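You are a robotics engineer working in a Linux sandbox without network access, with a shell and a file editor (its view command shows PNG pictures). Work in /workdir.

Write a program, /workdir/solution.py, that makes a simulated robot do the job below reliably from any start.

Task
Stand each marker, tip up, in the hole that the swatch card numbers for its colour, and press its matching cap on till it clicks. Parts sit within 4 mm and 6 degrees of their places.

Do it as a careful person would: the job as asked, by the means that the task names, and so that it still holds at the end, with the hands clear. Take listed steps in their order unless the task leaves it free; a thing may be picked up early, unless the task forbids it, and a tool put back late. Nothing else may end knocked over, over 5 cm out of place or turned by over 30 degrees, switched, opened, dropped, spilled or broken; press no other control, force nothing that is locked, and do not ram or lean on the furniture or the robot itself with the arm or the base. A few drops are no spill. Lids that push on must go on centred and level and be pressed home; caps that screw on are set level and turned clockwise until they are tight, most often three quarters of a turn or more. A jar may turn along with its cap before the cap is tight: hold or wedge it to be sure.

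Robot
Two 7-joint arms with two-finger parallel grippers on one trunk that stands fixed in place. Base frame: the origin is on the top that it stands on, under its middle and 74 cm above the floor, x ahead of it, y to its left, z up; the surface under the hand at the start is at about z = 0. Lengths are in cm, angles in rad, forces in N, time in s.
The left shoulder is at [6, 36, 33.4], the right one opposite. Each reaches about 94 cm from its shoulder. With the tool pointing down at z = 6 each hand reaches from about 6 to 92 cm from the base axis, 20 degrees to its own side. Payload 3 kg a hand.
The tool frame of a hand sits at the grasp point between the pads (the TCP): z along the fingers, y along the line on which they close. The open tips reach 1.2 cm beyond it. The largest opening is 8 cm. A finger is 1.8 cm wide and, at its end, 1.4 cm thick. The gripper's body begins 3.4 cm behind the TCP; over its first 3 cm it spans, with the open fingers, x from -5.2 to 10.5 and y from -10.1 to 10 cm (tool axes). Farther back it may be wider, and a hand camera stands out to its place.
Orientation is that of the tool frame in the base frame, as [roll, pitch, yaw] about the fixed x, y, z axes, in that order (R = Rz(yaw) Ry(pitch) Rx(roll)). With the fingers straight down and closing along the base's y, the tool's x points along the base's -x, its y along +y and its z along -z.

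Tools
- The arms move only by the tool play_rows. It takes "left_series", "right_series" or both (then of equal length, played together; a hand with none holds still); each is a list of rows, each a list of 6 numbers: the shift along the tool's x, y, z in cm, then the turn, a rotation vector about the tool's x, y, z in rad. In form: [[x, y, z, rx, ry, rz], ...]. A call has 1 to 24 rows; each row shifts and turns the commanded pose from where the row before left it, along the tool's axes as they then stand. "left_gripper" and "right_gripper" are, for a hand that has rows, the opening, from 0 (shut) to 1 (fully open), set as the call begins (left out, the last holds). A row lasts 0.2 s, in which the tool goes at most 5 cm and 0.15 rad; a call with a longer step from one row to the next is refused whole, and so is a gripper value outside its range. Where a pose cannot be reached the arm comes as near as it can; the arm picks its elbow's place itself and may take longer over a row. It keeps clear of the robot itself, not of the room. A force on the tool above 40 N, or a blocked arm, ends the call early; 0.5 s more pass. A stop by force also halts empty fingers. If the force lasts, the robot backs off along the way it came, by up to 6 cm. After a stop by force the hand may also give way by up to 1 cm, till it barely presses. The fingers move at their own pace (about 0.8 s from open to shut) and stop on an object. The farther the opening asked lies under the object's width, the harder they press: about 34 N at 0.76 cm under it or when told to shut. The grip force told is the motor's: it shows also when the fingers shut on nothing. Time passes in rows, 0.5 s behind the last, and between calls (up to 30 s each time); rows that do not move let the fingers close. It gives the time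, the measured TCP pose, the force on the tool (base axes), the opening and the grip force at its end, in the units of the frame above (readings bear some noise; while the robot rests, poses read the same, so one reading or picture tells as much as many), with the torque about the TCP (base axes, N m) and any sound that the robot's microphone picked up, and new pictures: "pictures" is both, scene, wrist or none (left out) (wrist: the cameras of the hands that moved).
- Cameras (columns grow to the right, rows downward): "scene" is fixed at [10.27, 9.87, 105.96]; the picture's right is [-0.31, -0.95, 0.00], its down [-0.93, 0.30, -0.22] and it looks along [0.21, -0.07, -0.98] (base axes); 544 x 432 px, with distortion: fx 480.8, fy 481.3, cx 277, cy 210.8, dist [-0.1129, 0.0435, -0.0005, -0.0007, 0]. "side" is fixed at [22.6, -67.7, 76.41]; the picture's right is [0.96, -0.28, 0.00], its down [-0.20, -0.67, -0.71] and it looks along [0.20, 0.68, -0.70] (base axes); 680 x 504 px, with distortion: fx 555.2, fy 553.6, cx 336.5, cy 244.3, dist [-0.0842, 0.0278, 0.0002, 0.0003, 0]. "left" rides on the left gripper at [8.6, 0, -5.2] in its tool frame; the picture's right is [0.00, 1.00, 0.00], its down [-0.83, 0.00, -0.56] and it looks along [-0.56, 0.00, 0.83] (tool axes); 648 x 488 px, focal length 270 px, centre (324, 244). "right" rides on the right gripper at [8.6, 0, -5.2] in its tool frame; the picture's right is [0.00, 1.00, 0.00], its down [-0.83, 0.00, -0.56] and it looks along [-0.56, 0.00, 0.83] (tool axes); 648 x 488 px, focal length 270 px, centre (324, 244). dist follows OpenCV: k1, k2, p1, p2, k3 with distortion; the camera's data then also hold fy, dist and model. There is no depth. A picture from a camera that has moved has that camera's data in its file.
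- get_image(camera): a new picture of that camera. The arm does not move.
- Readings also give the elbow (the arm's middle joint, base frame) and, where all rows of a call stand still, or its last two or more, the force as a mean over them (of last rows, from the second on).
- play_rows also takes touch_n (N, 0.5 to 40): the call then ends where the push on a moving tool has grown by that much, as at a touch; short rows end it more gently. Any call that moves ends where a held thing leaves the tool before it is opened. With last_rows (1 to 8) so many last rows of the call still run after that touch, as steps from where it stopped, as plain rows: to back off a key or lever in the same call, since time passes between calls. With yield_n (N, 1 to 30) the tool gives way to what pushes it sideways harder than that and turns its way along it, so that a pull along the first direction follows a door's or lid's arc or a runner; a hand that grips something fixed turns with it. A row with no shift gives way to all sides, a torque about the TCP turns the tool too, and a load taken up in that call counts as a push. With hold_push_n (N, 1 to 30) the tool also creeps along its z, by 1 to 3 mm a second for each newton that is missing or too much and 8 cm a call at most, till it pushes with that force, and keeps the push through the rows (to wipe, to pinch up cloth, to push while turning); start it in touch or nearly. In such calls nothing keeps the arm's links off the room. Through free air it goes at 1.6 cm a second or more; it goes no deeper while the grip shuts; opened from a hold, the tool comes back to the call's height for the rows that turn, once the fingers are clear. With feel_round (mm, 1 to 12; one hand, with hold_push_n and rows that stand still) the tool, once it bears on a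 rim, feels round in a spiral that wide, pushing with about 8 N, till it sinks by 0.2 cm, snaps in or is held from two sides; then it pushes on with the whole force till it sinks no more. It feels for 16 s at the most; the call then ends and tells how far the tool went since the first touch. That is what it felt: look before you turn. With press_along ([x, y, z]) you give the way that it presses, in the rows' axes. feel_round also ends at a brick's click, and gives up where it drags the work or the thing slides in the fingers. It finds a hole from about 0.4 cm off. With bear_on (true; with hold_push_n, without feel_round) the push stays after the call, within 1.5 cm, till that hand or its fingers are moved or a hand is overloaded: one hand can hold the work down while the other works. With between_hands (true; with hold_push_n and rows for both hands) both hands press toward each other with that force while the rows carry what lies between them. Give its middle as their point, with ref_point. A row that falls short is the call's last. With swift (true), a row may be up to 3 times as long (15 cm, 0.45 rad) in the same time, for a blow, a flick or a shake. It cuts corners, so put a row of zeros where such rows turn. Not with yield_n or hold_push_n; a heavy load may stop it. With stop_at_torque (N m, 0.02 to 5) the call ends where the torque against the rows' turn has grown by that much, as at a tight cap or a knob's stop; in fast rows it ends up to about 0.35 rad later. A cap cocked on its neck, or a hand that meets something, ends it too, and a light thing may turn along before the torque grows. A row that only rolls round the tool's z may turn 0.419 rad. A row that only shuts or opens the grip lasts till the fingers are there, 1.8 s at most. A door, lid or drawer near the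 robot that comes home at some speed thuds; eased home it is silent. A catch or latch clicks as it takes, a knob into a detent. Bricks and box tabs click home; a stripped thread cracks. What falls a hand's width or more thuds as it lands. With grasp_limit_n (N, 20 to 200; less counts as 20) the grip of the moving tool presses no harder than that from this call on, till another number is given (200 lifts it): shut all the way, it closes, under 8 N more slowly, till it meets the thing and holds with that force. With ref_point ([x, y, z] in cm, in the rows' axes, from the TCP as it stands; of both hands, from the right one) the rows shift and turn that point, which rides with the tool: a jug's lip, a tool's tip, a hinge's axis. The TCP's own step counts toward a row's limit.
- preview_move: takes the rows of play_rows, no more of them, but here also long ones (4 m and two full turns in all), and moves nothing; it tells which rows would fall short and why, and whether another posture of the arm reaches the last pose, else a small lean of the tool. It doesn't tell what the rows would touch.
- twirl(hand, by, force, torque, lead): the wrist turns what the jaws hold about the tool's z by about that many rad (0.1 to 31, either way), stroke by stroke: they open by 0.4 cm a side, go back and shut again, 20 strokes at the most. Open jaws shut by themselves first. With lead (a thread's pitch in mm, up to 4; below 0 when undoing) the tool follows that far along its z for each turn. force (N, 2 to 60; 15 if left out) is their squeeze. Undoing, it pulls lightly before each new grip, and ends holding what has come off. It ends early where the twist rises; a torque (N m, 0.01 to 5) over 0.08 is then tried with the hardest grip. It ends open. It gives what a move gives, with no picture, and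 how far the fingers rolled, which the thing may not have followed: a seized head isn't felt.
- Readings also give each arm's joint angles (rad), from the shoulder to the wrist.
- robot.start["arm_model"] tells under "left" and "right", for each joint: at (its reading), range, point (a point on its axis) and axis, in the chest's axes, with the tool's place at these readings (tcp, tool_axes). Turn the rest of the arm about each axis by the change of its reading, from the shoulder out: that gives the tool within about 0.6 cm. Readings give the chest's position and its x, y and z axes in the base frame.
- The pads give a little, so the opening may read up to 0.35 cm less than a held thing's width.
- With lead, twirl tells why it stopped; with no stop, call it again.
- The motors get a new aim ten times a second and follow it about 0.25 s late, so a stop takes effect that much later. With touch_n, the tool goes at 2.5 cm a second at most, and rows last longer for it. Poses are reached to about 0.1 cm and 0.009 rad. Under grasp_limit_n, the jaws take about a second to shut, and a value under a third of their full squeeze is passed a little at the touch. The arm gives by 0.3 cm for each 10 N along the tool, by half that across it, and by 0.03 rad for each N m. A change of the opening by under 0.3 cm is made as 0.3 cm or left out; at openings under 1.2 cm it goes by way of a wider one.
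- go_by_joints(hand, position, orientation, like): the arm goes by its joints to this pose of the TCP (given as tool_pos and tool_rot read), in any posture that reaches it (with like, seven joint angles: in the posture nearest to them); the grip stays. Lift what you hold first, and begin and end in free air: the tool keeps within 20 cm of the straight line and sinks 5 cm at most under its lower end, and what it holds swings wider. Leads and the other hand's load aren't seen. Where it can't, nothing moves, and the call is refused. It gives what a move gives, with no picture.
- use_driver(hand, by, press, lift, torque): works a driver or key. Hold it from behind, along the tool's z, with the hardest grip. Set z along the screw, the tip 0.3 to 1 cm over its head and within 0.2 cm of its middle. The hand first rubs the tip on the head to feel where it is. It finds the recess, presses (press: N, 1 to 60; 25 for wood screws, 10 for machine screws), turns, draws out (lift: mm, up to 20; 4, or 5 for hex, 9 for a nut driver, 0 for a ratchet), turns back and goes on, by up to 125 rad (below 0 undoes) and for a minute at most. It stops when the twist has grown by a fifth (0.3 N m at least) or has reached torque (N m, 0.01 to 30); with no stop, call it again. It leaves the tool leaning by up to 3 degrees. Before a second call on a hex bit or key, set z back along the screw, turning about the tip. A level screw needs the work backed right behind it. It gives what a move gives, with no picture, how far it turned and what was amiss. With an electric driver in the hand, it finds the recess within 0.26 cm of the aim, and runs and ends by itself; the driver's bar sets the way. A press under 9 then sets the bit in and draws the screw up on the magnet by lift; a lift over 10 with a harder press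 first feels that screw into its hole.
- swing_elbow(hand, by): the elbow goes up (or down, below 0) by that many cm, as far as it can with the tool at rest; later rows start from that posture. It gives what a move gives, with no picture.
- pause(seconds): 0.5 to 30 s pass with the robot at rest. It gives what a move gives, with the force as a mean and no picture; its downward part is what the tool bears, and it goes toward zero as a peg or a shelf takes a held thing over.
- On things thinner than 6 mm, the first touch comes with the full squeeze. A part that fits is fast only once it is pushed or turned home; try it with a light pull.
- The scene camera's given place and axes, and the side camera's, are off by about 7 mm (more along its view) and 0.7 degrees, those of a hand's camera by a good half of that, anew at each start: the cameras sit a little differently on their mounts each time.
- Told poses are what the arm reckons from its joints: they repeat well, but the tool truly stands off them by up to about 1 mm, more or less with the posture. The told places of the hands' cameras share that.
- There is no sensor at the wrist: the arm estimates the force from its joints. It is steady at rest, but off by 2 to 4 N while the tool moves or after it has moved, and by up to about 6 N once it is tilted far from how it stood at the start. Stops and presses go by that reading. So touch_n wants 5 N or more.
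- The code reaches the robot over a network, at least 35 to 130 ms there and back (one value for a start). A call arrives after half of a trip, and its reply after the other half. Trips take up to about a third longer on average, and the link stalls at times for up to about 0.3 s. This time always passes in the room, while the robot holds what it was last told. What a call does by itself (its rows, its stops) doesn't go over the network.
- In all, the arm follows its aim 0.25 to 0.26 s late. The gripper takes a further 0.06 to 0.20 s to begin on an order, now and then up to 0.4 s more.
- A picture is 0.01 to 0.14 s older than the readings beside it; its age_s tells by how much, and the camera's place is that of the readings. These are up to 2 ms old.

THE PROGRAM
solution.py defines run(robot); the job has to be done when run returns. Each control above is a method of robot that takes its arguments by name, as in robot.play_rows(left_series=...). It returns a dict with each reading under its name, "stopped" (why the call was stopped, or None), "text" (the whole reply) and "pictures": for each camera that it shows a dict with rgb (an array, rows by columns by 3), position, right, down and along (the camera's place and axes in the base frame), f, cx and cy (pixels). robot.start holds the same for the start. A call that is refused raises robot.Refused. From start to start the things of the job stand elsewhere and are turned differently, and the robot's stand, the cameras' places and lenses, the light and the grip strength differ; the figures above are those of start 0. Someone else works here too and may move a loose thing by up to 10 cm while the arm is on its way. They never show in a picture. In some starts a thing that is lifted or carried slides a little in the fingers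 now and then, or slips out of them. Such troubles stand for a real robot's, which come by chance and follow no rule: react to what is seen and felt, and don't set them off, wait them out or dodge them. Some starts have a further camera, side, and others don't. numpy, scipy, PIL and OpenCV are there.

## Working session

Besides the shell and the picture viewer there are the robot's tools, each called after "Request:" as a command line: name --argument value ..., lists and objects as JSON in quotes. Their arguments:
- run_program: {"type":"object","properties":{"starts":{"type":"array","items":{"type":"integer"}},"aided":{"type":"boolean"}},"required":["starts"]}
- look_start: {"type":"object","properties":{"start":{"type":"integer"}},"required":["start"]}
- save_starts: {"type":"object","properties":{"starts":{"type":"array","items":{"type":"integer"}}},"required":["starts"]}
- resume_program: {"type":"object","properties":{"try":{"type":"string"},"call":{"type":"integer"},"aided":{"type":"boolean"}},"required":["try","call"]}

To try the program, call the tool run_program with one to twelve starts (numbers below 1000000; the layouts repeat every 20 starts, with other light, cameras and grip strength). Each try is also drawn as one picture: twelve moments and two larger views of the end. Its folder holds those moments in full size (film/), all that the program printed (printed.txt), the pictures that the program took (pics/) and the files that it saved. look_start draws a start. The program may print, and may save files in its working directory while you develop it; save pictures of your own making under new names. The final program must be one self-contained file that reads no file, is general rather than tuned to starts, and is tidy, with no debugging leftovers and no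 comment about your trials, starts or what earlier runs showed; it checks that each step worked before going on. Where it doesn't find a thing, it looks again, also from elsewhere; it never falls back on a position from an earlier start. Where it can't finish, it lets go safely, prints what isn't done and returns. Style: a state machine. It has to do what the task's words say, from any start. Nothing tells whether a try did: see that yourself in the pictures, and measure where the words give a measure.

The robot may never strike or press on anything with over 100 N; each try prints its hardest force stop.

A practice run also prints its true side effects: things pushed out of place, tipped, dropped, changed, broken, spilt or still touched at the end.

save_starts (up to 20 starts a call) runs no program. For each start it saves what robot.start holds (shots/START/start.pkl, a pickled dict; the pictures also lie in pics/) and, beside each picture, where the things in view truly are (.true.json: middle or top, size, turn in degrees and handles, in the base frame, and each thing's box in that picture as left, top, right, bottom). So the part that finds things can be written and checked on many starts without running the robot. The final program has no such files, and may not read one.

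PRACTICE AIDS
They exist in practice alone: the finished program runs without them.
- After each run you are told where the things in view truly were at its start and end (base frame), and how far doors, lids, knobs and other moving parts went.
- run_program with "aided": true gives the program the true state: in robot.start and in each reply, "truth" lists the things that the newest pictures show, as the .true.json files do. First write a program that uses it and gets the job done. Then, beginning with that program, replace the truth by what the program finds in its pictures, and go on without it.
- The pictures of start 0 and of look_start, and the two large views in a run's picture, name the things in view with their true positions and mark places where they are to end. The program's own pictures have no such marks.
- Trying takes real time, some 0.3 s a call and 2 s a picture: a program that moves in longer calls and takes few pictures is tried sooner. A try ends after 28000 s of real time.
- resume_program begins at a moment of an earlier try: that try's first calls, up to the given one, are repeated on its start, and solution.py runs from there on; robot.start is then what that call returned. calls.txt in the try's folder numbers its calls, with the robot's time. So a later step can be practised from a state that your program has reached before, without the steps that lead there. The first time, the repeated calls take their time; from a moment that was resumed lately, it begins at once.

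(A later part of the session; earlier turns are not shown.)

Request:
run_program --starts '[100,101,102,105,107,108,110,111,113,114,115,118]' --aided false

```text
start 100: the program ran to its end; ended at 967 s after 554 calls; force stops 0; side effects: none; picture: runs/019_start100/film.png
truly, at the start (base frame, cm): broad marker middle [31.6, 19.5, 2.5], turned 90.0 degrees; broad marker middle [31.6, -16.0, 2.5], turned 90.0 degrees; broad marker middle [31.6, -25.0, 2.5], turned 90.0 degrees; broad marker middle [31.6, 28.5, 2.5], turned 90.0 degrees; broad marker middle [31.6, -20.5, 2.5], turned 90.0 degrees; broad marker middle [31.6, 15.0, 2.5], turned 90.0 degrees; broad marker middle [31.6, -29.5, 2.5], turned 90.0 degrees; broad marker middle [31.6, 24.0, 2.5], turned 90.0 degrees; marker cap middle [46.7, -17.5, 1.8], turned -137.0 degrees; marker cap middle [47.3, 21.6, 1.8], turned -18.0 degrees; marker cap middle [43.4, -6.5, 1.8], turned -23.0 degrees; marker cap middle [47.4, -21.7, 1.8], turned -142.0 degrees; marker cap middle [42.4, 23.1, 1.8], turned -170.0 degrees; marker cap middle [43.6, 13.2, 1.8], turned 52.0 degrees; marker cap middle [47.6, -27.9, 1.8], turned -85.0 degrees; marker cap middle [46.5, -30.9, 1.8], turned 71.0 degrees
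truly, at the end (base frame, cm): broad marker middle [34.7, 6.7, 8.9], turned -90.0 degrees; broad marker middle [34.7, 2.0, 8.9], turned -90.0 degrees; broad marker middle [34.6, -2.9, 8.9], turned -89.0 degrees; broad marker middle [34.6, -7.7, 8.9], turned -90.0 degrees; broad marker middle [29.8, 6.7, 8.9], turned -90.0 degrees; broad marker middle [29.6, 2.0, 8.9], turned -90.0 degrees; broad marker middle [29.7, -2.9, 8.9], turned -90.0 degrees; broad marker middle [29.6, -7.7, 8.9], turned -90.0 degrees; marker cap middle [34.7, 6.7, 14.8], turned 15.0 degrees; marker cap middle [34.7, 2.0, 14.8], turned 38.0 degrees; marker cap middle [34.6, -2.9, 14.8], turned 8.0 degrees; marker cap middle [34.6, -7.7, 14.8], turned 21.0 degrees; marker cap middle [29.8, 6.7, 14.8], turned 15.0 degrees; marker cap middle [29.6, 2.0, 14.8], turned 16.0 degrees; marker cap middle [29.7, -2.9, 14.8], turned 16.0 degrees; marker cap middle [29.6, -7.7, 14.8], turned 15.0 degrees

start 101: the program ran to its end; ended at 1173 s after 671 calls; force stops 0; side effects: none; picture: runs/019_start101/film.png
truly, at the start (base frame, cm): broad marker middle [26.6, 19.5, 2.5], turned 90.0 degrees; broad marker middle [26.6, -16.0, 2.5], turned 90.0 degrees; broad marker middle [26.6, -25.0, 2.5], turned 90.0 degrees; broad marker middle [26.6, 28.5, 2.5], turned 90.0 degrees; broad marker middle [26.6, -20.5, 2.5], turned 90.0 degrees; broad marker middle [26.6, 15.0, 2.5], turned 90.0 degrees; broad marker middle [26.6, -29.5, 2.5], turned 90.0 degrees; broad marker middle [26.6, 24.0, 2.5], turned 90.0 degrees; marker cap middle [40.5, -15.1, 1.8], turned -142.0 degrees; marker cap middle [52.8, 30.4, 0.7], turned 173.0 degrees; marker cap middle [38.4, -11.7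, 1.8], turned 82.0 degrees; marker cap middle [45.5, -11.1, 1.8], turned -27.0 degrees; marker cap middle [43.6, 32.6, 1.8], turned 123.0 degrees; marker cap middle [43.0, 14.0, 1.8], turned -68.0 degrees; marker cap middle [47.0, 0.5, 1.8], turned -3.0 degrees; marker cap middle [42.0, -11.2, 1.8], turned 2.0 degrees
truly, at the end (base frame, cm): broad marker middle [29.6, 6.7, 8.9], turned -90.0 degrees; broad marker middle [29.7, 1.8, 8.9], turned -89.0 degrees; broad marker middle [29.8, -2.9, 8.9], turned -90.0 degrees; broad marker middle [29.7, -7.7, 8.9], turned -90.0 degrees; broad marker middle [24.7, 6.7, 8.9], turned -121.0 degrees; broad marker middle [24.7, 1.8, 8.9], turned -90.0 degrees; broad marker middle [24.8, -3.0, 8.9], turned -90.0 degrees; broad marker middle [24.8, -7.7, 8.9], turned -90.0 degrees; marker cap middle [29.6, 6.7, 14.8], turned -15.0 degrees; marker cap middle [29.7, 1.8, 14.8], turned 15.0 degrees; marker cap middle [29.8, -2.9, 14.8], turned -15.0 degrees; marker cap middle [29.7, -7.7, 14.8], turned 7.0 degrees; marker cap middle [24.7, 6.7, 14.8], turned 15.0 degrees; marker cap middle [24.7, 1.8, 14.8], turned 15.0 degrees; marker cap middle [24.8, -3.0, 14.8], turned -45.0 degrees; marker cap middle [24.8, -7.7, 14.8], turned -26.0 degrees

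start 102: the program ran to its end; ended at 1064 s after 610 calls; force stops 0; side effects: none; picture: runs/019_start102/film.png
truly, at the start (base frame, cm): broad marker middle [26.6, 19.5, 2.5], turned 90.0 degrees; broad marker middle [26.7, -16.0, 2.5], turned 90.0 degrees; broad marker middle [26.7, -25.0, 2.5], turned 90.0 degrees; broad marker middle [26.6, 28.5, 2.5], turned 90.0 degrees; broad marker middle [26.7, -20.5, 2.5], turned 90.0 degrees; broad marker middle [26.6, 15.0, 2.5], turned 90.0 degrees; broad marker middle [26.7, -29.5, 2.5], turned 90.0 degrees; broad marker middle [26.6, 24.0, 2.5], turned 90.0 degrees; marker cap middle [41.4, -14.5, 1.8], turned -137.0 degrees; marker cap middle [34.5, 10.9, 1.8], turned 178.0 degrees; marker cap middle [45.5, 19.9, 1.8], turned -47.0 degrees; marker cap middle [40.8, -5.1, 1.8], turned 166.0 degrees; marker cap middle [36.6, 32.0, 1.8], turned -123.0 degrees; marker cap middle [45.9, 29.7, 1.8], turned 87.0 degrees; marker cap middle [41.5, -23.5, 1.8], turned -126.0 degrees; marker cap middle [41.2, 5.3, 1.8], turned -71.0 degrees
truly, at the end (base frame, cm): broad marker middle [29.7, 6.7, 8.9], turned -90.0 degrees; broad marker middle [29.7, 1.9, 8.9], turned -90.0 degrees; broad marker middle [29.8, -2.9, 8.9], turned -90.0 degrees; broad marker middle [29.6, -7.7, 8.9], turned -90.0 degrees; broad marker middle [24.7, 6.8, 8.9], turned -90.0 degrees; broad marker middle [24.7, 2.0, 8.9], turned -89.0 degrees; broad marker middle [24.7, -3.0, 8.9], turned -90.0 degrees; broad marker middle [24.8, -7.6, 8.9], turned -90.0 degrees; marker cap middle [29.7, 6.7, 14.8], turned 15.0 degrees; marker cap middle [29.7, 1.9, 14.8], turned 15.0 degrees; marker cap middle [29.8, -2.9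, 14.8], turned 14.0 degrees; marker cap middle [29.6, -7.7, 14.8], turned 15.0 degrees; marker cap middle [24.7, 6.8, 14.8], turned 15.0 degrees; marker cap middle [24.7, 2.0, 14.8], turned 15.0 degrees; marker cap middle [24.7, -3.0, 14.8], turned 15.0 degrees; marker cap middle [24.8, -7.6, 14.8], turned 15.0 degrees

start 105: the program ran to its end; ended at 987 s after 572 calls; force stops 0; side effects: none; picture: runs/019_start105/film.png
truly, at the start (base frame, cm): broad marker middle [26.6, 24.5, 2.5], turned 90.0 degrees; broad marker middle [26.7, -11.0, 2.5], turned 90.0 degrees; broad marker middle [26.7, -20.0, 2.5], turned 90.0 degrees; broad marker middle [26.6, 33.5, 2.5], turned 90.0 degrees; broad marker middle [26.7, -15.5, 2.5], turned 90.0 degrees; broad marker middle [26.6, 20.0, 2.5], turned 90.0 degrees; broad marker middle [26.7, -24.5, 2.5], turned 90.0 degrees; broad marker middle [26.6, 29.0, 2.5], turned 90.0 degrees; marker cap middle [44.7, 2.3, 1.8], turned 179.0 degrees; marker cap middle [44.8, 35.3, 1.8], turned -33.0 degrees; marker cap middle [42.9, 28.9, 1.8], turned 156.0 degrees; marker cap middle [46.3, -17.1, 1.8], turned -115.0 degrees; marker cap middle [42.8, 20.9, 1.8], turned -104.0 degrees; marker cap middle [36.1, -3.9, 1.8], turned -173.0 degrees; marker cap middle [46.6, -11.0, 1.8], turned 4.0 degrees; marker cap middle [45.0, 10.7, 1.8], turned 56.0 degrees
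truly, at the end (base frame, cm): broad marker middle [29.8, 11.7, 8.9], turned -89.0 degrees; broad marker middle [29.8, 6.9, 8.9], turned -90.0 degrees; broad marker middle [29.7, 2.2, 8.9], turned -91.0 degrees; broad marker middle [29.7, -2.7, 8.9], turned -90.0 degrees; broad marker middle [24.7, 11.7, 8.9], turned -90.0 degrees; broad marker middle [24.7, 6.9, 8.9], turned -90.0 degrees; broad marker middle [24.7, 2.1, 8.9], turned -90.0 degrees; broad marker middle [24.7, -2.7, 8.9], turned -90.0 degrees; marker cap middle [29.8, 11.7, 14.8], turned 66.0 degrees; marker cap middle [29.8, 6.9, 14.8], turned 15.0 degrees; marker cap middle [29.7, 2.2, 14.8], turned 15.0 degrees; marker cap middle [29.7, -2.7, 14.8], turned 15.0 degrees; marker cap middle [24.7, 11.7, 14.8], turned 15.0 degrees; marker cap middle [24.7, 6.9, 14.8], turned 15.0 degrees; marker cap middle [24.7, 2.1, 14.8], turned 15.0 degrees; marker cap middle [24.7, -2.7, 14.8], turned 10.0 degrees

start 107: the program ran to its end; ended at 1023 s after 599 calls; force stops 0; side effects: none; picture: runs/019_start107/film.png
truly, at the start (base frame, cm): broad marker middle [31.6, 9.5, 2.5], turned 90.0 degrees; broad marker middle [31.7, -26.0, 2.5], turned 90.0 degrees; broad marker middle [31.7, -35.0, 2.5], turned 90.0 degrees; broad marker middle [31.6, 18.5, 2.5], turned 90.0 degrees; broad marker middle [31.7, -30.5, 2.5], turned 90.0 degrees; broad marker middle [31.6, 5.0, 2.5], turned 90.0 degrees; broad marker middle [31.7, -39.5, 2.5], turned 90.0 degrees; broad marker middle [31.6, 14.0, 2.5], turned 90.0 degrees; marker cap middle [51.8, -12.1, 1.8], turned 20.0 degrees; marker cap middle [51.6, 20.2, 1.8], turned -38.0 degrees; marker cap middle [50.4, 1.8, 1.8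], turned 2.0 degrees; marker cap middle [53.6, -43.7, 1.4], turned -62.0 degrees; marker cap middle [46.7, 2.1, 1.8], turned 92.0 degrees; marker cap middle [42.1, -16.5, 1.8], turned 126.0 degrees; marker cap middle [47.7, -37.4, 1.8], turned -62.0 degrees; marker cap middle [45.5, -11.2, 1.8], turned -96.0 degrees
truly, at the end (base frame, cm): broad marker middle [34.7, -3.2, 8.9], turned -90.0 degrees; broad marker middle [34.7, -8.1, 8.9], turned -90.0 degrees; broad marker middle [34.7, -12.9, 8.9], turned -90.0 degrees; broad marker middle [34.6, -17.7, 8.9], turned -90.0 degrees; broad marker middle [29.6, -3.2, 8.9], turned -90.0 degrees; broad marker middle [29.6, -8.2, 8.9], turned -90.0 degrees; broad marker middle [29.7, -12.9, 8.9], turned -90.0 degrees; broad marker middle [29.8, -17.7, 8.9], turned -88.0 degrees; marker cap middle [34.7, -3.2, 14.8], turned 15.0 degrees; marker cap middle [34.7, -8.1, 14.8], turned 15.0 degrees; marker cap middle [34.7, -12.9, 14.8], turned 14.0 degrees; marker cap middle [34.6, -17.7, 14.8], turned 84.0 degrees; marker cap middle [29.6, -3.2, 14.8], turned 15.0 degrees; marker cap middle [29.6, -8.1, 14.8], turned 15.0 degrees; marker cap middle [29.7, -12.9, 14.8], turned 15.0 degrees; marker cap middle [29.8, -17.7, 14.8], turned 130.0 degrees

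start 108: the program ran to its end; ended at 957 s after 558 calls; force stops 0; side effects: none; picture: runs/019_start108/film.png
truly, at the start (base frame, cm): broad marker middle [26.6, 19.5, 2.5], turned 90.0 degrees; broad marker middle [26.7, -16.0, 2.5], turned 90.0 degrees; broad marker middle [26.7, -25.0, 2.5], turned 90.0 degrees; broad marker middle [26.6, 28.5, 2.5], turned 90.0 degrees; broad marker middle [26.7, -20.5, 2.5], turned 90.0 degrees; broad marker middle [26.6, 15.0, 2.5], turned 90.0 degrees; broad marker middle [26.7, -29.5, 2.5], turned 90.0 degrees; broad marker middle [26.6, 24.0, 2.5], turned 90.0 degrees; marker cap middle [45.6, -18.3, 1.8], turned 79.0 degrees; marker cap middle [42.1, 28.8, 1.8], turned -96.0 degrees; marker cap middle [36.3, 31.6, 1.8], turned -127.0 degrees; marker cap middle [44.9, -13.8, 1.8], turned -147.0 degrees; marker cap middle [43.2, 36.6, 0.7], turned -30.0 degrees; marker cap middle [35.0, 1.4, 1.8], turned -147.0 degrees; marker cap middle [42.6, -30.8, 1.8], turned -4.0 degrees; marker cap middle [43.2, -3.9, 1.8], turned 10.0 degrees
truly, at the end (base frame, cm): broad marker middle [29.7, 6.7, 8.9], turned -90.0 degrees; broad marker middle [29.6, 2.0, 8.9], turned -90.0 degrees; broad marker middle [29.8, -2.8, 8.9], turned -90.0 degrees; broad marker middle [29.6, -7.7, 8.9], turned -90.0 degrees; broad marker middle [24.8, 6.7, 8.9], turned -87.0 degrees; broad marker middle [24.6, 2.0, 8.9], turned -90.0 degrees; broad marker middle [24.7, -3.0, 8.9], turned -90.0 degrees; broad marker middle [24.7, -7.7, 8.9], turned -108.0 degrees; marker cap middle [29.7, 6.7, 14.8], turned 15.0 degrees; marker cap middle [29.6, 2.0, 14.8], turned 15.0 degrees; marker cap middle [29.8, -2.8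, 14.8], turned 15.0 degrees; marker cap middle [29.6, -7.7, 14.8], turned 39.0 degrees; marker cap middle [24.8, 6.7, 14.8], turned -115.0 degrees; marker cap middle [24.6, 2.0, 14.8], turned 41.0 degrees; marker cap middle [24.7, -3.0, 14.8], turned 15.0 degrees; marker cap middle [24.7, -7.7, 14.8], turned 7.0 degrees

start 110: the program ran to its end; ended at 1014 s after 590 calls; force stops 0; side effects: none; picture: runs/019_start110/film.png
truly, at the start (base frame, cm): broad marker middle [26.6, 9.5, 2.5], turned 90.0 degrees; broad marker middle [26.6, -26.0, 2.5], turned 90.0 degrees; broad marker middle [26.6, -35.0, 2.5], turned 90.0 degrees; broad marker middle [26.6, 18.5, 2.5], turned 90.0 degrees; broad marker middle [26.6, -30.5, 2.5], turned 90.0 degrees; broad marker middle [26.6, 5.0, 2.5], turned 90.0 degrees; broad marker middle [26.6, -39.5, 2.5], turned 90.0 degrees; broad marker middle [26.6, 14.0, 2.5], turned 90.0 degrees; marker cap middle [42.7, -39.6, 1.8], turned 67.0 degrees; marker cap middle [30.3, 22.7, 1.8], turned -14.0 degrees; marker cap middle [42.0, 10.6, 1.8], turned 64.0 degrees; marker cap middle [42.2, -34.0, 1.8], turned 126.0 degrees; marker cap middle [37.0, -8.2, 1.8], turned 7.0 degrees; marker cap middle [42.4, 5.1, 1.8], turned -92.0 degrees; marker cap middle [41.4, -19.5, 1.8], turned -58.0 degrees; marker cap middle [42.1, -15.3, 1.8], turned -49.0 degrees
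truly, at the end (base frame, cm): broad marker middle [29.7, -3.3, 8.9], turned -90.0 degrees; broad marker middle [29.7, -8.0, 8.9], turned -90.0 degrees; broad marker middle [29.8, -12.9, 8.9], turned -90.0 degrees; broad marker middle [29.8, -17.7, 8.9], turned -90.0 degrees; broad marker middle [24.7, -3.3, 8.9], turned -90.0 degrees; broad marker middle [24.8, -8.0, 8.9], turned -90.0 degrees; broad marker middle [24.7, -12.8, 8.9], turned -90.0 degrees; broad marker middle [24.7, -17.6, 8.9], turned -90.0 degrees; marker cap middle [29.7, -3.3, 14.8], turned 19.0 degrees; marker cap middle [29.7, -8.1, 14.8], turned -15.0 degrees; marker cap middle [29.8, -12.9, 14.8], turned 11.0 degrees; marker cap middle [29.8, -17.7, 14.8], turned 15.0 degrees; marker cap middle [24.7, -3.3, 14.8], turned 14.0 degrees; marker cap middle [24.8, -8.0, 14.8], turned 15.0 degrees; marker cap middle [24.7, -12.8, 14.8], turned 14.0 degrees; marker cap middle [24.7, -17.6, 14.8], turned 15.0 degrees

start 111: the program ran to its end; ended at 1082 s after 614 calls; force stops 0; side effects: none; picture: runs/019_start111/film.png
truly, at the start (base frame, cm): broad marker middle [31.6, 19.5, 2.5], turned 90.0 degrees; broad marker middle [31.6, -16.0, 2.5], turned 90.0 degrees; broad marker middle [31.6, -25.0, 2.5], turned 90.0 degrees; broad marker middle [31.6, 28.5, 2.5], turned 90.0 degrees; broad marker middle [31.6, -20.5, 2.5], turned 90.0 degrees; broad marker middle [31.6, 15.0, 2.5], turned 90.0 degrees; broad marker middle [31.6, -29.5, 2.5], turned 90.0 degrees; broad marker middle [31.6, 24.0, 2.5], turned 90.0 degrees; marker cap middle [50.3, -10.8, 1.8], turned -22.0 degrees; marker cap middle [49.8, 19.4, 1.8], turned 96.0 degrees; marker cap middle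 [47.3, 21.9, 1.8], turned -89.0 degrees; marker cap middle [49.0, -29.9, 1.8], turned 131.0 degrees; marker cap middle [49.4, 26.5, 1.8], turned -138.0 degrees; marker cap middle [41.3, 32.0, 1.8], turned 158.0 degrees; marker cap middle [51.6, -6.8, 1.8], turned -83.0 degrees; marker cap middle [47.2, 0.5, 1.8], turned -75.0 degrees
truly, at the end (base frame, cm): broad marker middle [34.6, 6.7, 8.9], turned -90.0 degrees; broad marker middle [34.8, 1.9, 8.9], turned -90.0 degrees; broad marker middle [34.6, -2.8, 8.9], turned -77.0 degrees; broad marker middle [34.7, -7.7, 8.9], turned -101.0 degrees; broad marker middle [29.7, 6.8, 8.9], turned -90.0 degrees; broad marker middle [29.6, 2.0, 8.9], turned -90.0 degrees; broad marker middle [29.7, -3.0, 8.9], turned -90.0 degrees; broad marker middle [29.7, -7.6, 8.9], turned -90.0 degrees; marker cap middle [34.6, 6.7, 14.8], turned 15.0 degrees; marker cap middle [34.8, 1.9, 14.8], turned 165.0 degrees; marker cap middle [34.6, -2.9, 14.8], turned 4.0 degrees; marker cap middle [34.7, -7.7, 14.8], turned 16.0 degrees; marker cap middle [29.7, 6.8, 14.8], turned 3.0 degrees; marker cap middle [29.6, 2.0, 14.8], turned 15.0 degrees; marker cap middle [29.7, -3.0, 14.8], turned 15.0 degrees; marker cap middle [29.7, -7.6, 14.8], turned 14.0 degrees

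start 113: the program ran to its end; ended at 1084 s after 607 calls; force stops 0; side effects: none; picture: runs/019_start113/film.png
truly, at the start (base frame, cm): broad marker middle [26.6, 14.5, 2.5], turned 90.0 degrees; broad marker middle [26.6, -21.0, 2.5], turned 90.0 degrees; broad marker middle [26.6, -30.0, 2.5], turned 90.0 degrees; broad marker middle [26.6, 23.5, 2.5], turned 90.0 degrees; broad marker middle [26.6, -25.5, 2.5], turned 90.0 degrees; broad marker middle [26.6, 10.0, 2.5], turned 90.0 degrees; broad marker middle [26.6, -34.5, 2.5], turned 90.0 degrees; broad marker middle [26.6, 19.0, 2.5], turned 90.0 degrees; marker cap middle [40.2, -36.1, 1.8], turned -77.0 degrees; marker cap middle [40.4, 10.1, 1.8], turned -3.0 degrees; marker cap middle [43.4, 15.5, 1.8], turned -178.0 degrees; marker cap middle [46.3, -6.0, 1.8], turned 169.0 degrees; marker cap middle [30.5, 27.9, 1.8], turned -5.0 degrees; marker cap middle [37.2, -12.4, 1.8], turned -107.0 degrees; marker cap middle [41.8, 2.3, 1.8], turned 170.0 degrees; marker cap middle [44.2, -10.4, 1.8], turned -75.0 degrees
truly, at the end (base frame, cm): broad marker middle [29.5, 1.7, 8.9], turned -89.0 degrees; broad marker middle [29.5, -3.0, 8.9], turned -90.0 degrees; broad marker middle [29.6, -7.9, 8.9], turned -89.0 degrees; broad marker middle [29.6, -12.6, 8.9], turned -90.0 degrees; broad marker middle [24.5, 1.8, 8.9], turned -89.0 degrees; broad marker middle [24.5, -3.1, 8.9], turned -90.0 degrees; broad marker middle [24.5, -7.8, 8.9], turned -89.0 degrees; broad marker middle [24.5, -12.7, 8.9], turned -90.0 degrees; marker cap middle [29.5, 1.7, 14.8], turned 110.0 degrees; marker cap middle [29.5, -3.0, 14.8], turned 15.0 degrees; marker cap middle [29.6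, -8.0, 14.8], turned -17.0 degrees; marker cap middle [29.6, -12.6, 14.8], turned 17.0 degrees; marker cap middle [24.5, 1.8, 14.8], turned 15.0 degrees; marker cap middle [24.5, -3.1, 14.8], turned 16.0 degrees; marker cap middle [24.5, -7.8, 14.8], turned 15.0 degrees; marker cap middle [24.5, -12.7, 14.8], turned 16.0 degrees

start 114: the program ran to its end; ended at 1006 s after 563 calls; force stops 0; side effects: none; picture: runs/019_start114/film.png
truly, at the start (base frame, cm): broad marker middle [26.6, 19.5, 2.5], turned 90.0 degrees; broad marker middle [26.7, -16.0, 2.5], turned 90.0 degrees; broad marker middle [26.7, -25.0, 2.5], turned 90.0 degrees; broad marker middle [26.6, 28.5, 2.5], turned 90.0 degrees; broad marker middle [26.7, -20.5, 2.5], turned 90.0 degrees; broad marker middle [26.6, 15.0, 2.5], turned 90.0 degrees; broad marker middle [26.7, -29.5, 2.5], turned 90.0 degrees; broad marker middle [26.6, 24.0, 2.5], turned 90.0 degrees; marker cap middle [46.3, -18.2, 1.8], turned -124.0 degrees; marker cap middle [41.2, 16.9, 1.8], turned -178.0 degrees; marker cap middle [44.6, 38.2, 0.7], turned 43.0 degrees; marker cap middle [43.3, -10.0, 1.8], turned -172.0 degrees; marker cap middle [38.5, 6.0, 1.8], turned -143.0 degrees; marker cap middle [37.2, 17.2, 1.8], turned 52.0 degrees; marker cap middle [45.6, -13.8, 1.8], turned 102.0 degrees; marker cap middle [42.0, -24.7, 1.8], turned -69.0 degrees
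truly, at the end (base frame, cm): broad marker middle [29.7, 6.7, 8.9], turned -90.0 degrees; broad marker middle [29.7, 1.9, 8.9], turned -90.0 degrees; broad marker middle [29.8, -2.8, 8.9], turned -90.0 degrees; broad marker middle [29.7, -7.7, 8.9], turned -90.0 degrees; broad marker middle [24.6, 6.7, 8.9], turned -90.0 degrees; broad marker middle [24.7, 1.8, 8.9], turned -90.0 degrees; broad marker middle [24.7, -3.0, 8.9], turned -90.0 degrees; broad marker middle [24.7, -7.8, 8.9], turned -91.0 degrees; marker cap middle [29.7, 6.7, 14.8], turned 18.0 degrees; marker cap middle [29.7, 1.9, 14.8], turned 16.0 degrees; marker cap middle [29.8, -2.8, 14.8], turned -16.0 degrees; marker cap middle [29.7, -7.7, 14.8], turned 15.0 degrees; marker cap middle [24.6, 6.7, 14.8], turned 19.0 degrees; marker cap middle [24.7, 1.8, 14.8], turned 15.0 degrees; marker cap middle [24.7, -3.0, 14.8], turned 15.0 degrees; marker cap middle [24.7, -7.8, 14.8], turned 16.0 degrees

start 115: the program ran to its end; ended at 1303 s after 795 calls; force stops 0; side effects: none; picture: runs/019_start115/film.png
truly, at the start (base frame, cm): broad marker middle [26.6, 24.5, 2.5], turned 90.0 degrees; broad marker middle [26.7, -11.0, 2.5], turned 90.0 degrees; broad marker middle [26.7, -20.0, 2.5], turned 90.0 degrees; broad marker middle [26.6, 33.5, 2.5], turned 90.0 degrees; broad marker middle [26.7, -15.5, 2.5], turned 90.0 degrees; broad marker middle [26.6, 20.0, 2.5], turned 90.0 degrees; broad marker middle [26.7, -24.5, 2.5], turned 90.0 degrees; broad marker middle [26.6, 29.0, 2.5], turned 90.0 degrees; marker cap middle [44.5, 9.6, 1.8], turned 41.0 degrees; marker cap middle [34.4, 11.6, 1.8], turned 59.0 degrees; marker cap middle [42.5, 19.9, 1.8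], turned 136.0 degrees; marker cap middle [40.8, 2.7, 1.8], turned 3.0 degrees; marker cap middle [47.5, 41.5, 0.7], turned -124.0 degrees; marker cap middle [38.8, 36.4, 1.8], turned -127.0 degrees; marker cap middle [41.9, -6.2, 1.8], turned -157.0 degrees; marker cap middle [43.3, -22.6, 1.8], turned 104.0 degrees
truly, at the end (base frame, cm): broad marker middle [29.6, 11.7, 8.9], turned -90.0 degrees; broad marker middle [29.7, 7.0, 8.9], turned -62.0 degrees; broad marker middle [29.6, 2.2, 8.9], turned -90.0 degrees; broad marker middle [29.7, -2.7, 8.9], turned -121.0 degrees; broad marker middle [24.6, 11.7, 8.9], turned -90.0 degrees; broad marker middle [24.7, 6.9, 8.9], turned -90.0 degrees; broad marker middle [24.7, 2.1, 8.9], turned -90.0 degrees; broad marker middle [24.6, -2.7, 8.9], turned -90.0 degrees; marker cap middle [29.6, 11.7, 14.8], turned 14.0 degrees; marker cap middle [29.7, 7.0, 14.8], turned -16.0 degrees; marker cap middle [29.6, 2.2, 14.8], turned 16.0 degrees; marker cap middle [29.7, -2.7, 14.8], turned 15.0 degrees; marker cap middle [24.6, 11.7, 14.8], turned -105.0 degrees; marker cap middle [24.7, 6.9, 14.8], turned 165.0 degrees; marker cap middle [24.7, 2.1, 14.8], turned 5.0 degrees; marker cap middle [43.3, -22.6, 1.8], turned 104.0 degrees
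Not done: the cap of hue 277 degrees is not in its place.

start 118: the program ran to its end; ended at 1007 s after 600 calls; force stops 0; side effects: none; picture: runs/019_start118/film.png
truly, at the start (base frame, cm): broad marker middle [26.6, 19.5, 2.5], turned 90.0 degrees; broad marker middle [26.6, -16.0, 2.5], turned 90.0 degrees; broad marker middle [26.6, -25.0, 2.5], turned 90.0 degrees; broad marker middle [26.6, 28.5, 2.5], turned 90.0 degrees; broad marker middle [26.6, -20.5, 2.5], turned 90.0 degrees; broad marker middle [26.6, 15.0, 2.5], turned 90.0 degrees; broad marker middle [26.6, -29.5, 2.5], turned 90.0 degrees; broad marker middle [26.6, 24.0, 2.5], turned 90.0 degrees; marker cap middle [44.5, -7.0, 1.8], turned 170.0 degrees; marker cap middle [34.8, 2.0, 1.8], turned 36.0 degrees; marker cap middle [29.7, 31.9, 1.8], turned -162.0 degrees; marker cap middle [42.6, -2.4, 1.8], turned -166.0 degrees; marker cap middle [44.9, 27.5, 1.8], turned 167.0 degrees; marker cap middle [35.5, 34.3, 1.5], turned 120.0 degrees; marker cap middle [46.1, -20.8, 1.8], turned 103.0 degrees; marker cap middle [43.4, 5.1, 1.8], turned 164.0 degrees
truly, at the end (base frame, cm): broad marker middle [29.7, 6.7, 8.9], turned -90.0 degrees; broad marker middle [29.6, 1.9, 8.9], turned -90.0 degrees; broad marker middle [29.7, -2.9, 8.9], turned -90.0 degrees; broad marker middle [29.6, -7.7, 8.9], turned -90.0 degrees; broad marker middle [24.7, 6.7, 8.9], turned -90.0 degrees; broad marker middle [24.8, 1.9, 8.9], turned -90.0 degrees; broad marker middle [24.7, -2.9, 8.9], turned -91.0 degrees; broad marker middle [24.6, -7.6, 8.9], turned -91.0 degrees; marker cap middle [29.7, 6.7, 14.8], turned 15.0 degrees; marker cap middle [29.6, 1.9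, 14.8], turned 6.0 degrees; marker cap middle [29.7, -2.9, 14.8], turned 15.0 degrees; marker cap middle [29.6, -7.7, 14.8], turned 15.0 degrees; marker cap middle [24.7, 6.7, 14.8], turned 15.0 degrees; marker cap middle [24.8, 1.9, 14.8], turned -52.0 degrees; marker cap middle [24.7, -2.9, 14.8], turned 15.0 degrees; marker cap middle [24.6, -7.6, 14.8], turned 45.0 degrees
```

View /workdir/runs/019_start115/film.png

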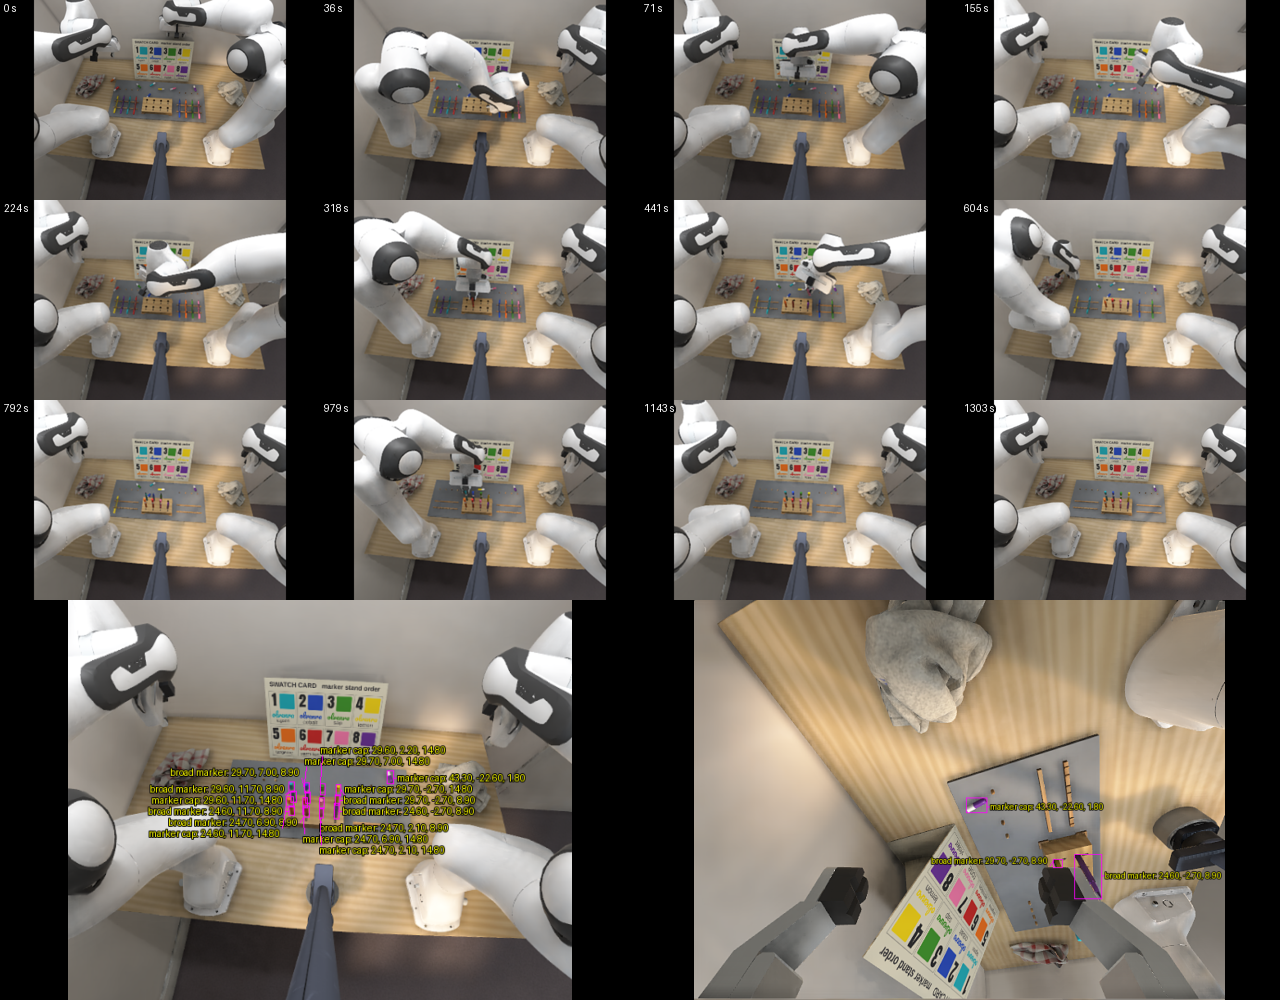

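```bash
cd /workdir && cp solution.py dev/solution_run019.py && cp -r src dev/src_v19 && ls runs/019_start115 && ls runs/019_start115/pics | wc -l && cat dev/seq.py && python3 dev/seq.py 019_start115
```

```text
calls.txt
film
film.png
pics
printed.txt
solution.py
262
# the course of a run without a trace, from where its pictures were taken: A approach, S search, L line-up/confirm, B block view
import glob,json,os,sys,numpy as np
from scipy.spatial.transform import Rotation
CAM=Rotation.from_matrix(np.array([[0,1,0],[-0.83,0,-0.56],[-0.56,0,0.83]]).T).as_matrix()
def course(run):
    calls=[l.split() for l in open(f'/workdir/runs/{run}/calls.txt')]; imgs=[c for c in calls if c[-1]=='get_image']
    fs=[f for f in sorted(glob.glob(f'/workdir/runs/{run}/pics/*.json'),key=lambda f:int(os.path.basename(f).split('_')[0])) if not os.path.basename(f).startswith('000')]
    out=[]
    for c,f in list(zip(imgs,fs))[13:]:
        d=json.load(open(f)); R=np.column_stack([d['right'],d['down'],d['along']])@CAM.T; p=np.array(d['position'])-R@[8.6,0,-5.2]
        tilt=np.degrees(np.arctan2(R[2,0],-R[2,2]))
        k='L' if tilt<-35 else 'A' if p[2]<14.5 else 'B' if -17<tilt<-9 else 'S'
        out.append((k,int(c[0]),os.path.basename(f)[:-5],p))
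    return out
if __name__=='__main__':
    for run in sys.argv[1:]:
        o=course(run); s=''
        for (k,c,n,p),prev in zip(o,[('-',0)]+o):
            if k=='A' or k!=prev[0] and k in 'SB': s+=' '+k+n.split('_')[0]+n.split('_')[1][0]+('(%.0f,%.0f)'%tuple(p[:2]) if k=='A' else '')
            else: s+=k.lower()+(str(c-prev[1]) if k=='L' and prev[0]=='L' and c-prev[1] not in(2,5,7) else '')
        print(run[4:],s.replace('lll ','. '))
start115  S092lsssssssssssssss A207l(30,20). A235r(30,-15). A261l(28,29). A288r(28,-24). A314l(39,36) S322ls A327l(45,35). A354r(42,-6) A368r(39,-5). A395l(47,42) A409l(45,34). A439r(30,-11). A466l(30,24). A493r(28,-20). A518l(28,34). A543l(35,11). A566l(42,20)lll10 A595l(44,10) A612l(40,16) A614l(40,16). A645r(41,3) A660r(40,3). B684lb S691lsssssssssss B766lb S773lsssssssssss B847lb
```

```bash
cd /workdir && cat src/g_find.py && cat dev/s1.py && cat dev/t2.py
```

```text
# ---------------------------------------------------------------- keeping track of the parts

WELL_SUPPORTED = 0.55
FULL_LEAN = 1.05            # how far the tip of a marker is off when it leans in its hole

# flat: it is known to lie level on the surface under it.  stereo: it was seen from two sides.
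Sighting = namedtuple("Sighting", "axis support flat stereo")


def in_sight(view, shape, axis):
    return view.shows(axis.at(np.linspace(0, shape.length, 5))).mean() > 0.9 and view.steepness(axis.end) > 0.55


def behind(view, points, part):
    """Which of these points the view sees in line with a part."""
    ends = view.project(part.axis.at(np.array([-0.3, part.shape.length + 0.3])))
    offsets, span = view.project(points) - ends[0], ends[1] - ends[0]
    shares = np.clip(offsets @ span / max(span @ span, 1), 0, 1)
    width = 1.1 * view.focal / np.linalg.norm(part.axis.at(part.shape.length) - view.eye)
    return np.linalg.norm(offsets - shares[..., None] * span, axis=-1) < width


def unclaimed(place, part, view, points):
    """Which of these points could show the part's colour because it is there, and for no other reason."""
    free = view.shows(points) & (view.steepness(points) > 0.55) & ~on_card(place.card, view, points)
    return free & ~behind(view, points, part.marker) if part.marker and part.marker.axis else free


def level_guesses(place, part, views):
    """Where the part may be lying, going by single views; the likeliest first."""
    low, high = (place.level(z, 0.35).reshape(-1, 3) for z in (place.mat_z + 0.8, place.middle[2] + 0.7))
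    grid = np.concatenate([low, high[place.beyond(place.block, high) < 2]])
    found = [search_picture(view, part.shape, part.colour, grid[unclaimed(place, part, view, grid)]) for view in views]
    return [axis for score, axis in sorted(found, key=lambda guess: -guess[0])[:3] if score > 0.3]


def sloping_guesses(place, part, views):
    """Where the part may be leaning or standing on end, going by where the views agree on its colour."""
    shape, cell = part.shape, 0.4
    flat = place.level(place.table_z, cell).reshape(-1, 3)
    points = np.concatenate([flat + height * UP for height in np.arange(0.4, 10.5, cell)])
    votes = np.zeros(len(points))
    for view in views:
        coloured = np.nonzero(sample(part.colour.match(view.rgb, 12).astype(np.float32), view.project(points)) > 0.5)[0]
        votes[coloured] += unclaimed(place, part, view, points[coloured])
    points = points[votes >= max(2, votes.max() - (len(views) > 2))]
    if len(points) < 4:
        return []
    crowds = cKDTree(points).query_ball_point(points, 0.6 * shape.length)
    points = points[max(crowds, key=len)]
    middle = points.mean(axis=0)
    if shape is MARKER:
        way = np.linalg.svd(points - middle, full_matrices=False)[2][0]
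        middle = middle + np.quantile((points - middle) @ way, [0.02, 0.98]).mean() * way
        return [Axis(middle - shape.length / 2 * way, way)]
    slopes = np.radians(np.arange(-90, 91, 15.0))[:, None, None]
    ways = (np.cos(slopes) * direction(np.arange(0, 360, 15.0)) + np.sin(slopes) * UP).reshape(-1, 3)
    ends = middle - shape.anchor * ways
    scores = sum(likeness(view, shape, part.colour, ends, ways) for view in views)
    return [Axis(ends[i], ways[i]) for i in np.argsort(-scores)[:2]]


def flat_height(place, shape, axis):
    """The height of a part's axis if it lies flat about here; None where it can't."""
    line = axis.at(np.linspace(0, shape.length, 5))
    if place.beyond(place.block, line[2]) < 0:
        surface = place.middle[2]
    elif place.beyond(place.mat, line[2]) < -0.3:
        on_rails = shape is MARKER and line[2, 2] - shape.radius > place.mat_z + RAIL_HEIGHT / 2
        surface = place.mat_z + on_rails * RAIL_HEIGHT
    elif place.beyond(place.mat, line).min() > 0.4:
        surface = place.table_z
    else:
        return None
    near = np.abs(line[:, 2] - surface - shape.radius).max() < (0.5 if shape is MARKER else 1.5)
    return surface + shape.radius if near else None


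def sight(place, part, views, axis):
    """Fit a loose part from a rough guess. A slope hardly shows in pictures, so flat is preferred where it fits."""
    shape, ends = part.shape, np.array([0, part.shape.length])
    for doubt, least in ((1.2, 0.0), (0.4, 0.3)):
        showing = [view for view in views if in_sight(view, shape, axis)
                   and likeness(view, shape, part.colour, *axis)[0] >= least]
        showing = sorted(showing, key=lambda view: np.linalg.norm(view.eye - axis.end))[:4]
        if not showing:
            return Sighting(axis, 0.0, False, False)
        heights = [(station, UP, axis.at(station)[2], 1.0) for station in ends]
        axis, support = fit_outline(showing, shape, part.colour, axis, heights, doubt)
    rays = unit(np.array([view.eye for view in showing]) - axis.end)
    stereo, height = (rays @ rays.T).min() < np.cos(np.radians(14)), flat_height(place, shape, axis)
    if height is not None:
        heights = [(station, UP, height, 0.02) for station in ends]
        flat, flat_support = fit_outline(showing, shape, part.colour, axis, heights, 0.3)
        if flat_support > support - 0.15:
            return Sighting(flat, flat_support, True, stereo)
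    return Sighting(axis, support, False, stereo)


def merit(sighting):
    return sighting.support + 0.15 * sighting.stereo + 0.05 * sighting.flat


def sight_either_way(place, part, views, axis):
    """A marker fits fairly well the wrong way round, a little shifted, so both ways are tried."""
    sightings = [sight(place, part, views, axis)]
    for shift in (0, -1.4, 1.4) if part.shape is MARKER and sightings[0].support > 0.25 else ():
        first = sightings[0].axis
        sightings.append(sight(place, part, views, Axis(first.at(MARKER.length + shift), -first.way)))
    return max(sightings, key=merit)


def locate(place, part, views, any_slope=False):
    """Look for a loose part in these views, and bring its place up to date if it shows."""
    sightings = [sight_either_way(place, part, views, part.axis)] if part.axis else []
    for guesses in (level_guesses, sloping_guesses)[:1 + any_slope]:
        if not any(sighting.support > 0.7 and sighting.stereo for sighting in sightings):
            sightings += [sight_either_way(place, part, views, guess) for guess in guesses(place, part, views)]
    best = max((sighting for sighting in sightings if sighting.support > WELL_SUPPORTED), key=merit, default=None)
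    if best is None or (part.sure and part.flat and part.shift(part.axis, best.axis) < 0.8):
        return
    if best.stereo or not part.sure:
        part.axis, part.flat, part.sure = best.axis, best.flat, best.stereo


def fit_resting(part, view):
    """A closer look at a part that should lie as before: (axis, support)."""
    heights = [(station, UP, part.axis.at(station)[2], 0.02) for station in (0, part.shape.length)]
    return fit_outline([view], part.shape, part.colour, part.axis, heights, 0.6)


def fit_standing(part, views, seat):
    """A marker in its hole, or the cap on it, given where it belongs: (axis, support).

    It stands upright or leans against the hole's side. A lean towards the camera shows only in two views.
    """
    shape, foot = (MARKER_IN_HOLE, 0.0) if part.shape is MARKER else (CAP, -CAP_SEAT)
    toward = direction(heading_of(views[-1].eye - seat.end))
    across, mouth = np.cross(UP, toward), foot + HOLE_DEPTH

    def fit(views, at_mouth, at_foot):
        beliefs = [(station, way, seat.at(station) @ way, tolerance) for station, way, tolerance in (
            (foot, UP, 0.5), (mouth, toward, at_mouth), (mouth, across, 0.08), (foot, toward, at_foot), (foot, across, 0.15))]
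        return fit_outline(views, shape, part.colour, seat, beliefs, 0.9)

    if len(views) > 1:
        axis, support = fit(views, 0.08, 0.15)
        ahead, aside = (axis.at(shape.length) - seat.end) @ np.array([toward, across]).T
        if abs(ahead) > (0.38 if part.nudged else 0.7):
            ahead = np.sign(ahead) * np.sqrt(max(FULL_LEAN ** 2 - aside ** 2, 0.15))
            return Axis(axis.end, unit(seat.at(shape.length) + ahead * toward + aside * across - axis.end)), support
    return fit(views[-1:], 0.04, 0.02)


def fit_held(part, view, grip, margin):
    """Where a part is in the fingers: (grip, support). It has slid or swung only if that fits better by this margin."""
    shape, sideways = part.shape, view.tool_rot[:, 1]
    axis, pinch = grip.from_frame(view.tool_pos, view.tool_rot), -grip.end @ grip.way
    across = np.cross(axis.way, sideways)

    def swung(stations, swings):
        ways = np.multiply.outer(np.cos(swings), axis.way) + np.multiply.outer(np.sin(swings), across)
        return Axis(axis.at(pinch) - np.asarray(stations)[..., None] * ways, ways)

    def fit(station, swing, slack):
        start, far = swung(station, swing), station - 100
        beliefs = [(station, sideways, view.tool_pos @ sideways, 0.1), (far, sideways, view.tool_pos @ sideways, 1.5),
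                   (station, across, start.at(station) @ across, 0.05 * slack), (far, across, start.at(far) @ across, 2 * slack ** 2),
                   (station, axis.way, start.at(station) @ axis.way, 0.3 * slack)]
        found, support = fit_outline([view], shape, part.colour, start, beliefs, 0.5)
        return found.in_frame(view.tool_pos, view.tool_rot), support

    stayed, support = fit(pinch, 0.0, 1)
    fits, colour = [], palette(view, shape, part.colour, axis)[0]
    stations = np.arange(0.4, shape.length + 0.5, 0.1)
    for swing in np.radians(np.arange(-24, 25, 6 if shape is MARKER else 12)) if support + margin < 1 else ():
        scores = likeness(view, shape, colour, *swung(stations, np.full(len(stations), swing)))
        fits.append(fit(stations[(scores - 0.02 * np.abs(stations - pinch)).argmax()], swing, 3))
    return max([(stayed, support), *fits], key=lambda fit: fit[1] + margin * (fit[0] is stayed))
# the survey of any run, rebuilt from its saved pictures alone
import glob,json,os,sys,pickle
exec(open('/workdir/solution.py').read().split('# ---- practice only')[0])
np.set_printoptions(precision=2,suppress=True,linewidth=200)
class FakeArm:
    def __init__(s,n): s.name=n; s.mount=np.zeros(6); s.gains=np.ones(3); s.width=8.0
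    def picture(s): return s.pic
CAM=np.array([[0,1,0],[-0.83,0,-0.56],[-0.56,0,0.83]]).T; CAM=Rotation.from_matrix(CAM).as_matrix()
def view_of(arms,f,width=8.0):
    d=json.load(open(f[:-4]+'.json')); a=arms['left' if 'left' in f else 'right']; d['rgb']=cv2.imread(f)[...,::-1].copy(); a.pic=d
    a.rot=Rotation.from_matrix(np.column_stack([d['right'],d['down'],d['along']])).as_matrix()@CAM.T; a.pos=np.array(d['position'])-a.rot@LENS; a.width=width
    return View(a)
def survey_of(run):
    fs=sorted((f for f in glob.glob(f'/workdir/runs/{run}/pics/*.png') if not os.path.basename(f).startswith('000_')),key=lambda f:int(os.path.basename(f).split('_')[0]))
    arms={n:FakeArm(n) for n in('left','right')}; V=[view_of(arms,f) for f in fs[:13]]
    cards=[V[1],V[7]]; views=[v for v in V if v not in cards]
    holes=calibrate_cameras(views,find_holes(V[0])); balance_colours(views,holes)
    for v in cards: v.calibrate()
    card=read_card(cards,views,holes); W=Workplace(views,holes,card)
    M=[Part(MARKER,c,h) for c,h in zip(card.colours,card.holes)]; K=[Part(CAP,m.colour,m.hole,m) for m in M]
    cache_f=f'/workdir/dev/cache/{run}.pkl'
    if os.path.exists(cache_f):
        for p,a in zip(M+K,pickle.load(open(cache_f,'rb'))): p.axis=a and Axis(*a)
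    else:
        for p in M+K: locate(W,p,views+cards)
        os.makedirs('/workdir/dev/cache',exist_ok=True); pickle.dump([p.axis and tuple(p.axis) for p in M+K],open(cache_f,'wb'))
    lying=np.concatenate([p.points() for p in M+K if p.axis])
    return W,views,cards,M,K,lying,arms,fs
def pegs_of(W,views,lying):
    P=W.woodwork(views,lying); top=P[np.abs(P[:,2]-W.mat_z-PEG_HEIGHT)<0.01]
    return P,(top.reshape(-1,8,3).mean(axis=1)-W.middle)@W.axes.T
if __name__=='__main__':
    for run in sys.argv[1:]:
        W,views,cards,M,K,lying,arms,fs=survey_of(run); P,pegs=pegs_of(W,views,lying)
        print(run,len(pegs),' '.join('(%.1f,%.1f)'%tuple(p) for p in pegs[np.argsort(pegs[:,1])]),flush=True)
import sys; sys.argv=sys.argv[:1]
exec(open('/workdir/dev/s1.py').read().split("if __name__")[0])
def scene(run,hue,c0,way):
    W,views,cards,M,K,lying,arms,fs=survey_of(run); W.map_fixtures(views,lying)
    class R: pass
    r=R(); r.start=pickle.load(open(f'/workdir/shots/{int(run.split("start")[1])%20}/start.pkl','rb'))
    A=[Arm(r,'left'),Arm(r,'right')]; P=Planner(W,A,M+K)
    for p in M+K: p.axis=P.seat(p); p.home=True
    c=min(K,key=lambda p:abs(hue_gap(p.colour.hue,hue))); c.home=False; w=unit(np.array(way,float)); c.axis=Axis(np.array(c0)-2.3*w,w); c.flat=c.sure=True
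    return W,P,A,c
def show(g): return g and '%s %s az%.0f t%.0f open %.1f cover %.2f room %.2f'%(g.arm.name,g.pose.pos,g.pose.az,g.pose.tilt,g.opening,end_cover(g),P.room(g.pose,g.opening,P.obstacles(c)))
W,P,A,c=scene('015_start90',227,[25.32,8.51,1.8],[-0.16,-0.99,0]); print('90:',show(P.moving_grasp(c,grasps=awkward_grasps)))
W,P,A,c=scene('017_start97',108,[37.31,-2.71,1.79],[0,1,0]); print(W.middle,W.block,W.axes,(np.array([37.31,-2.71,0])@W.axes.T))
print('97:',show(P.moving_grasp(c,grasps=awkward_grasps)))
cloud=P.obstacles(c); rows=[]
for lean in (-32,-28,-25,-20,-15,42,48,55):
  for side in (1,-1):
    for shift in np.arange(-1.5,1.6,.125):
        g=grasp_by_ends(c.axis,lean,shift,0.3,side)
        if 0.15<end_cover(g)<0.56:
            low=P.room(g.pose,g.opening,cloud[cloud[:,2]<5.5]); high=P.room(g.pose,g.opening,cloud[cloud[:,2]>=5.5])
            if max(low,high)>0 and min(low,high)>0: print(lean,round(g.pose.az),shift,'cover %.2f low %.2f high %.2f'%(end_cover(g),low,high),[[bool(P.reach(a,g.pose.raised(z),cloud)) for z in (0,HOVER)] for a in A])
```

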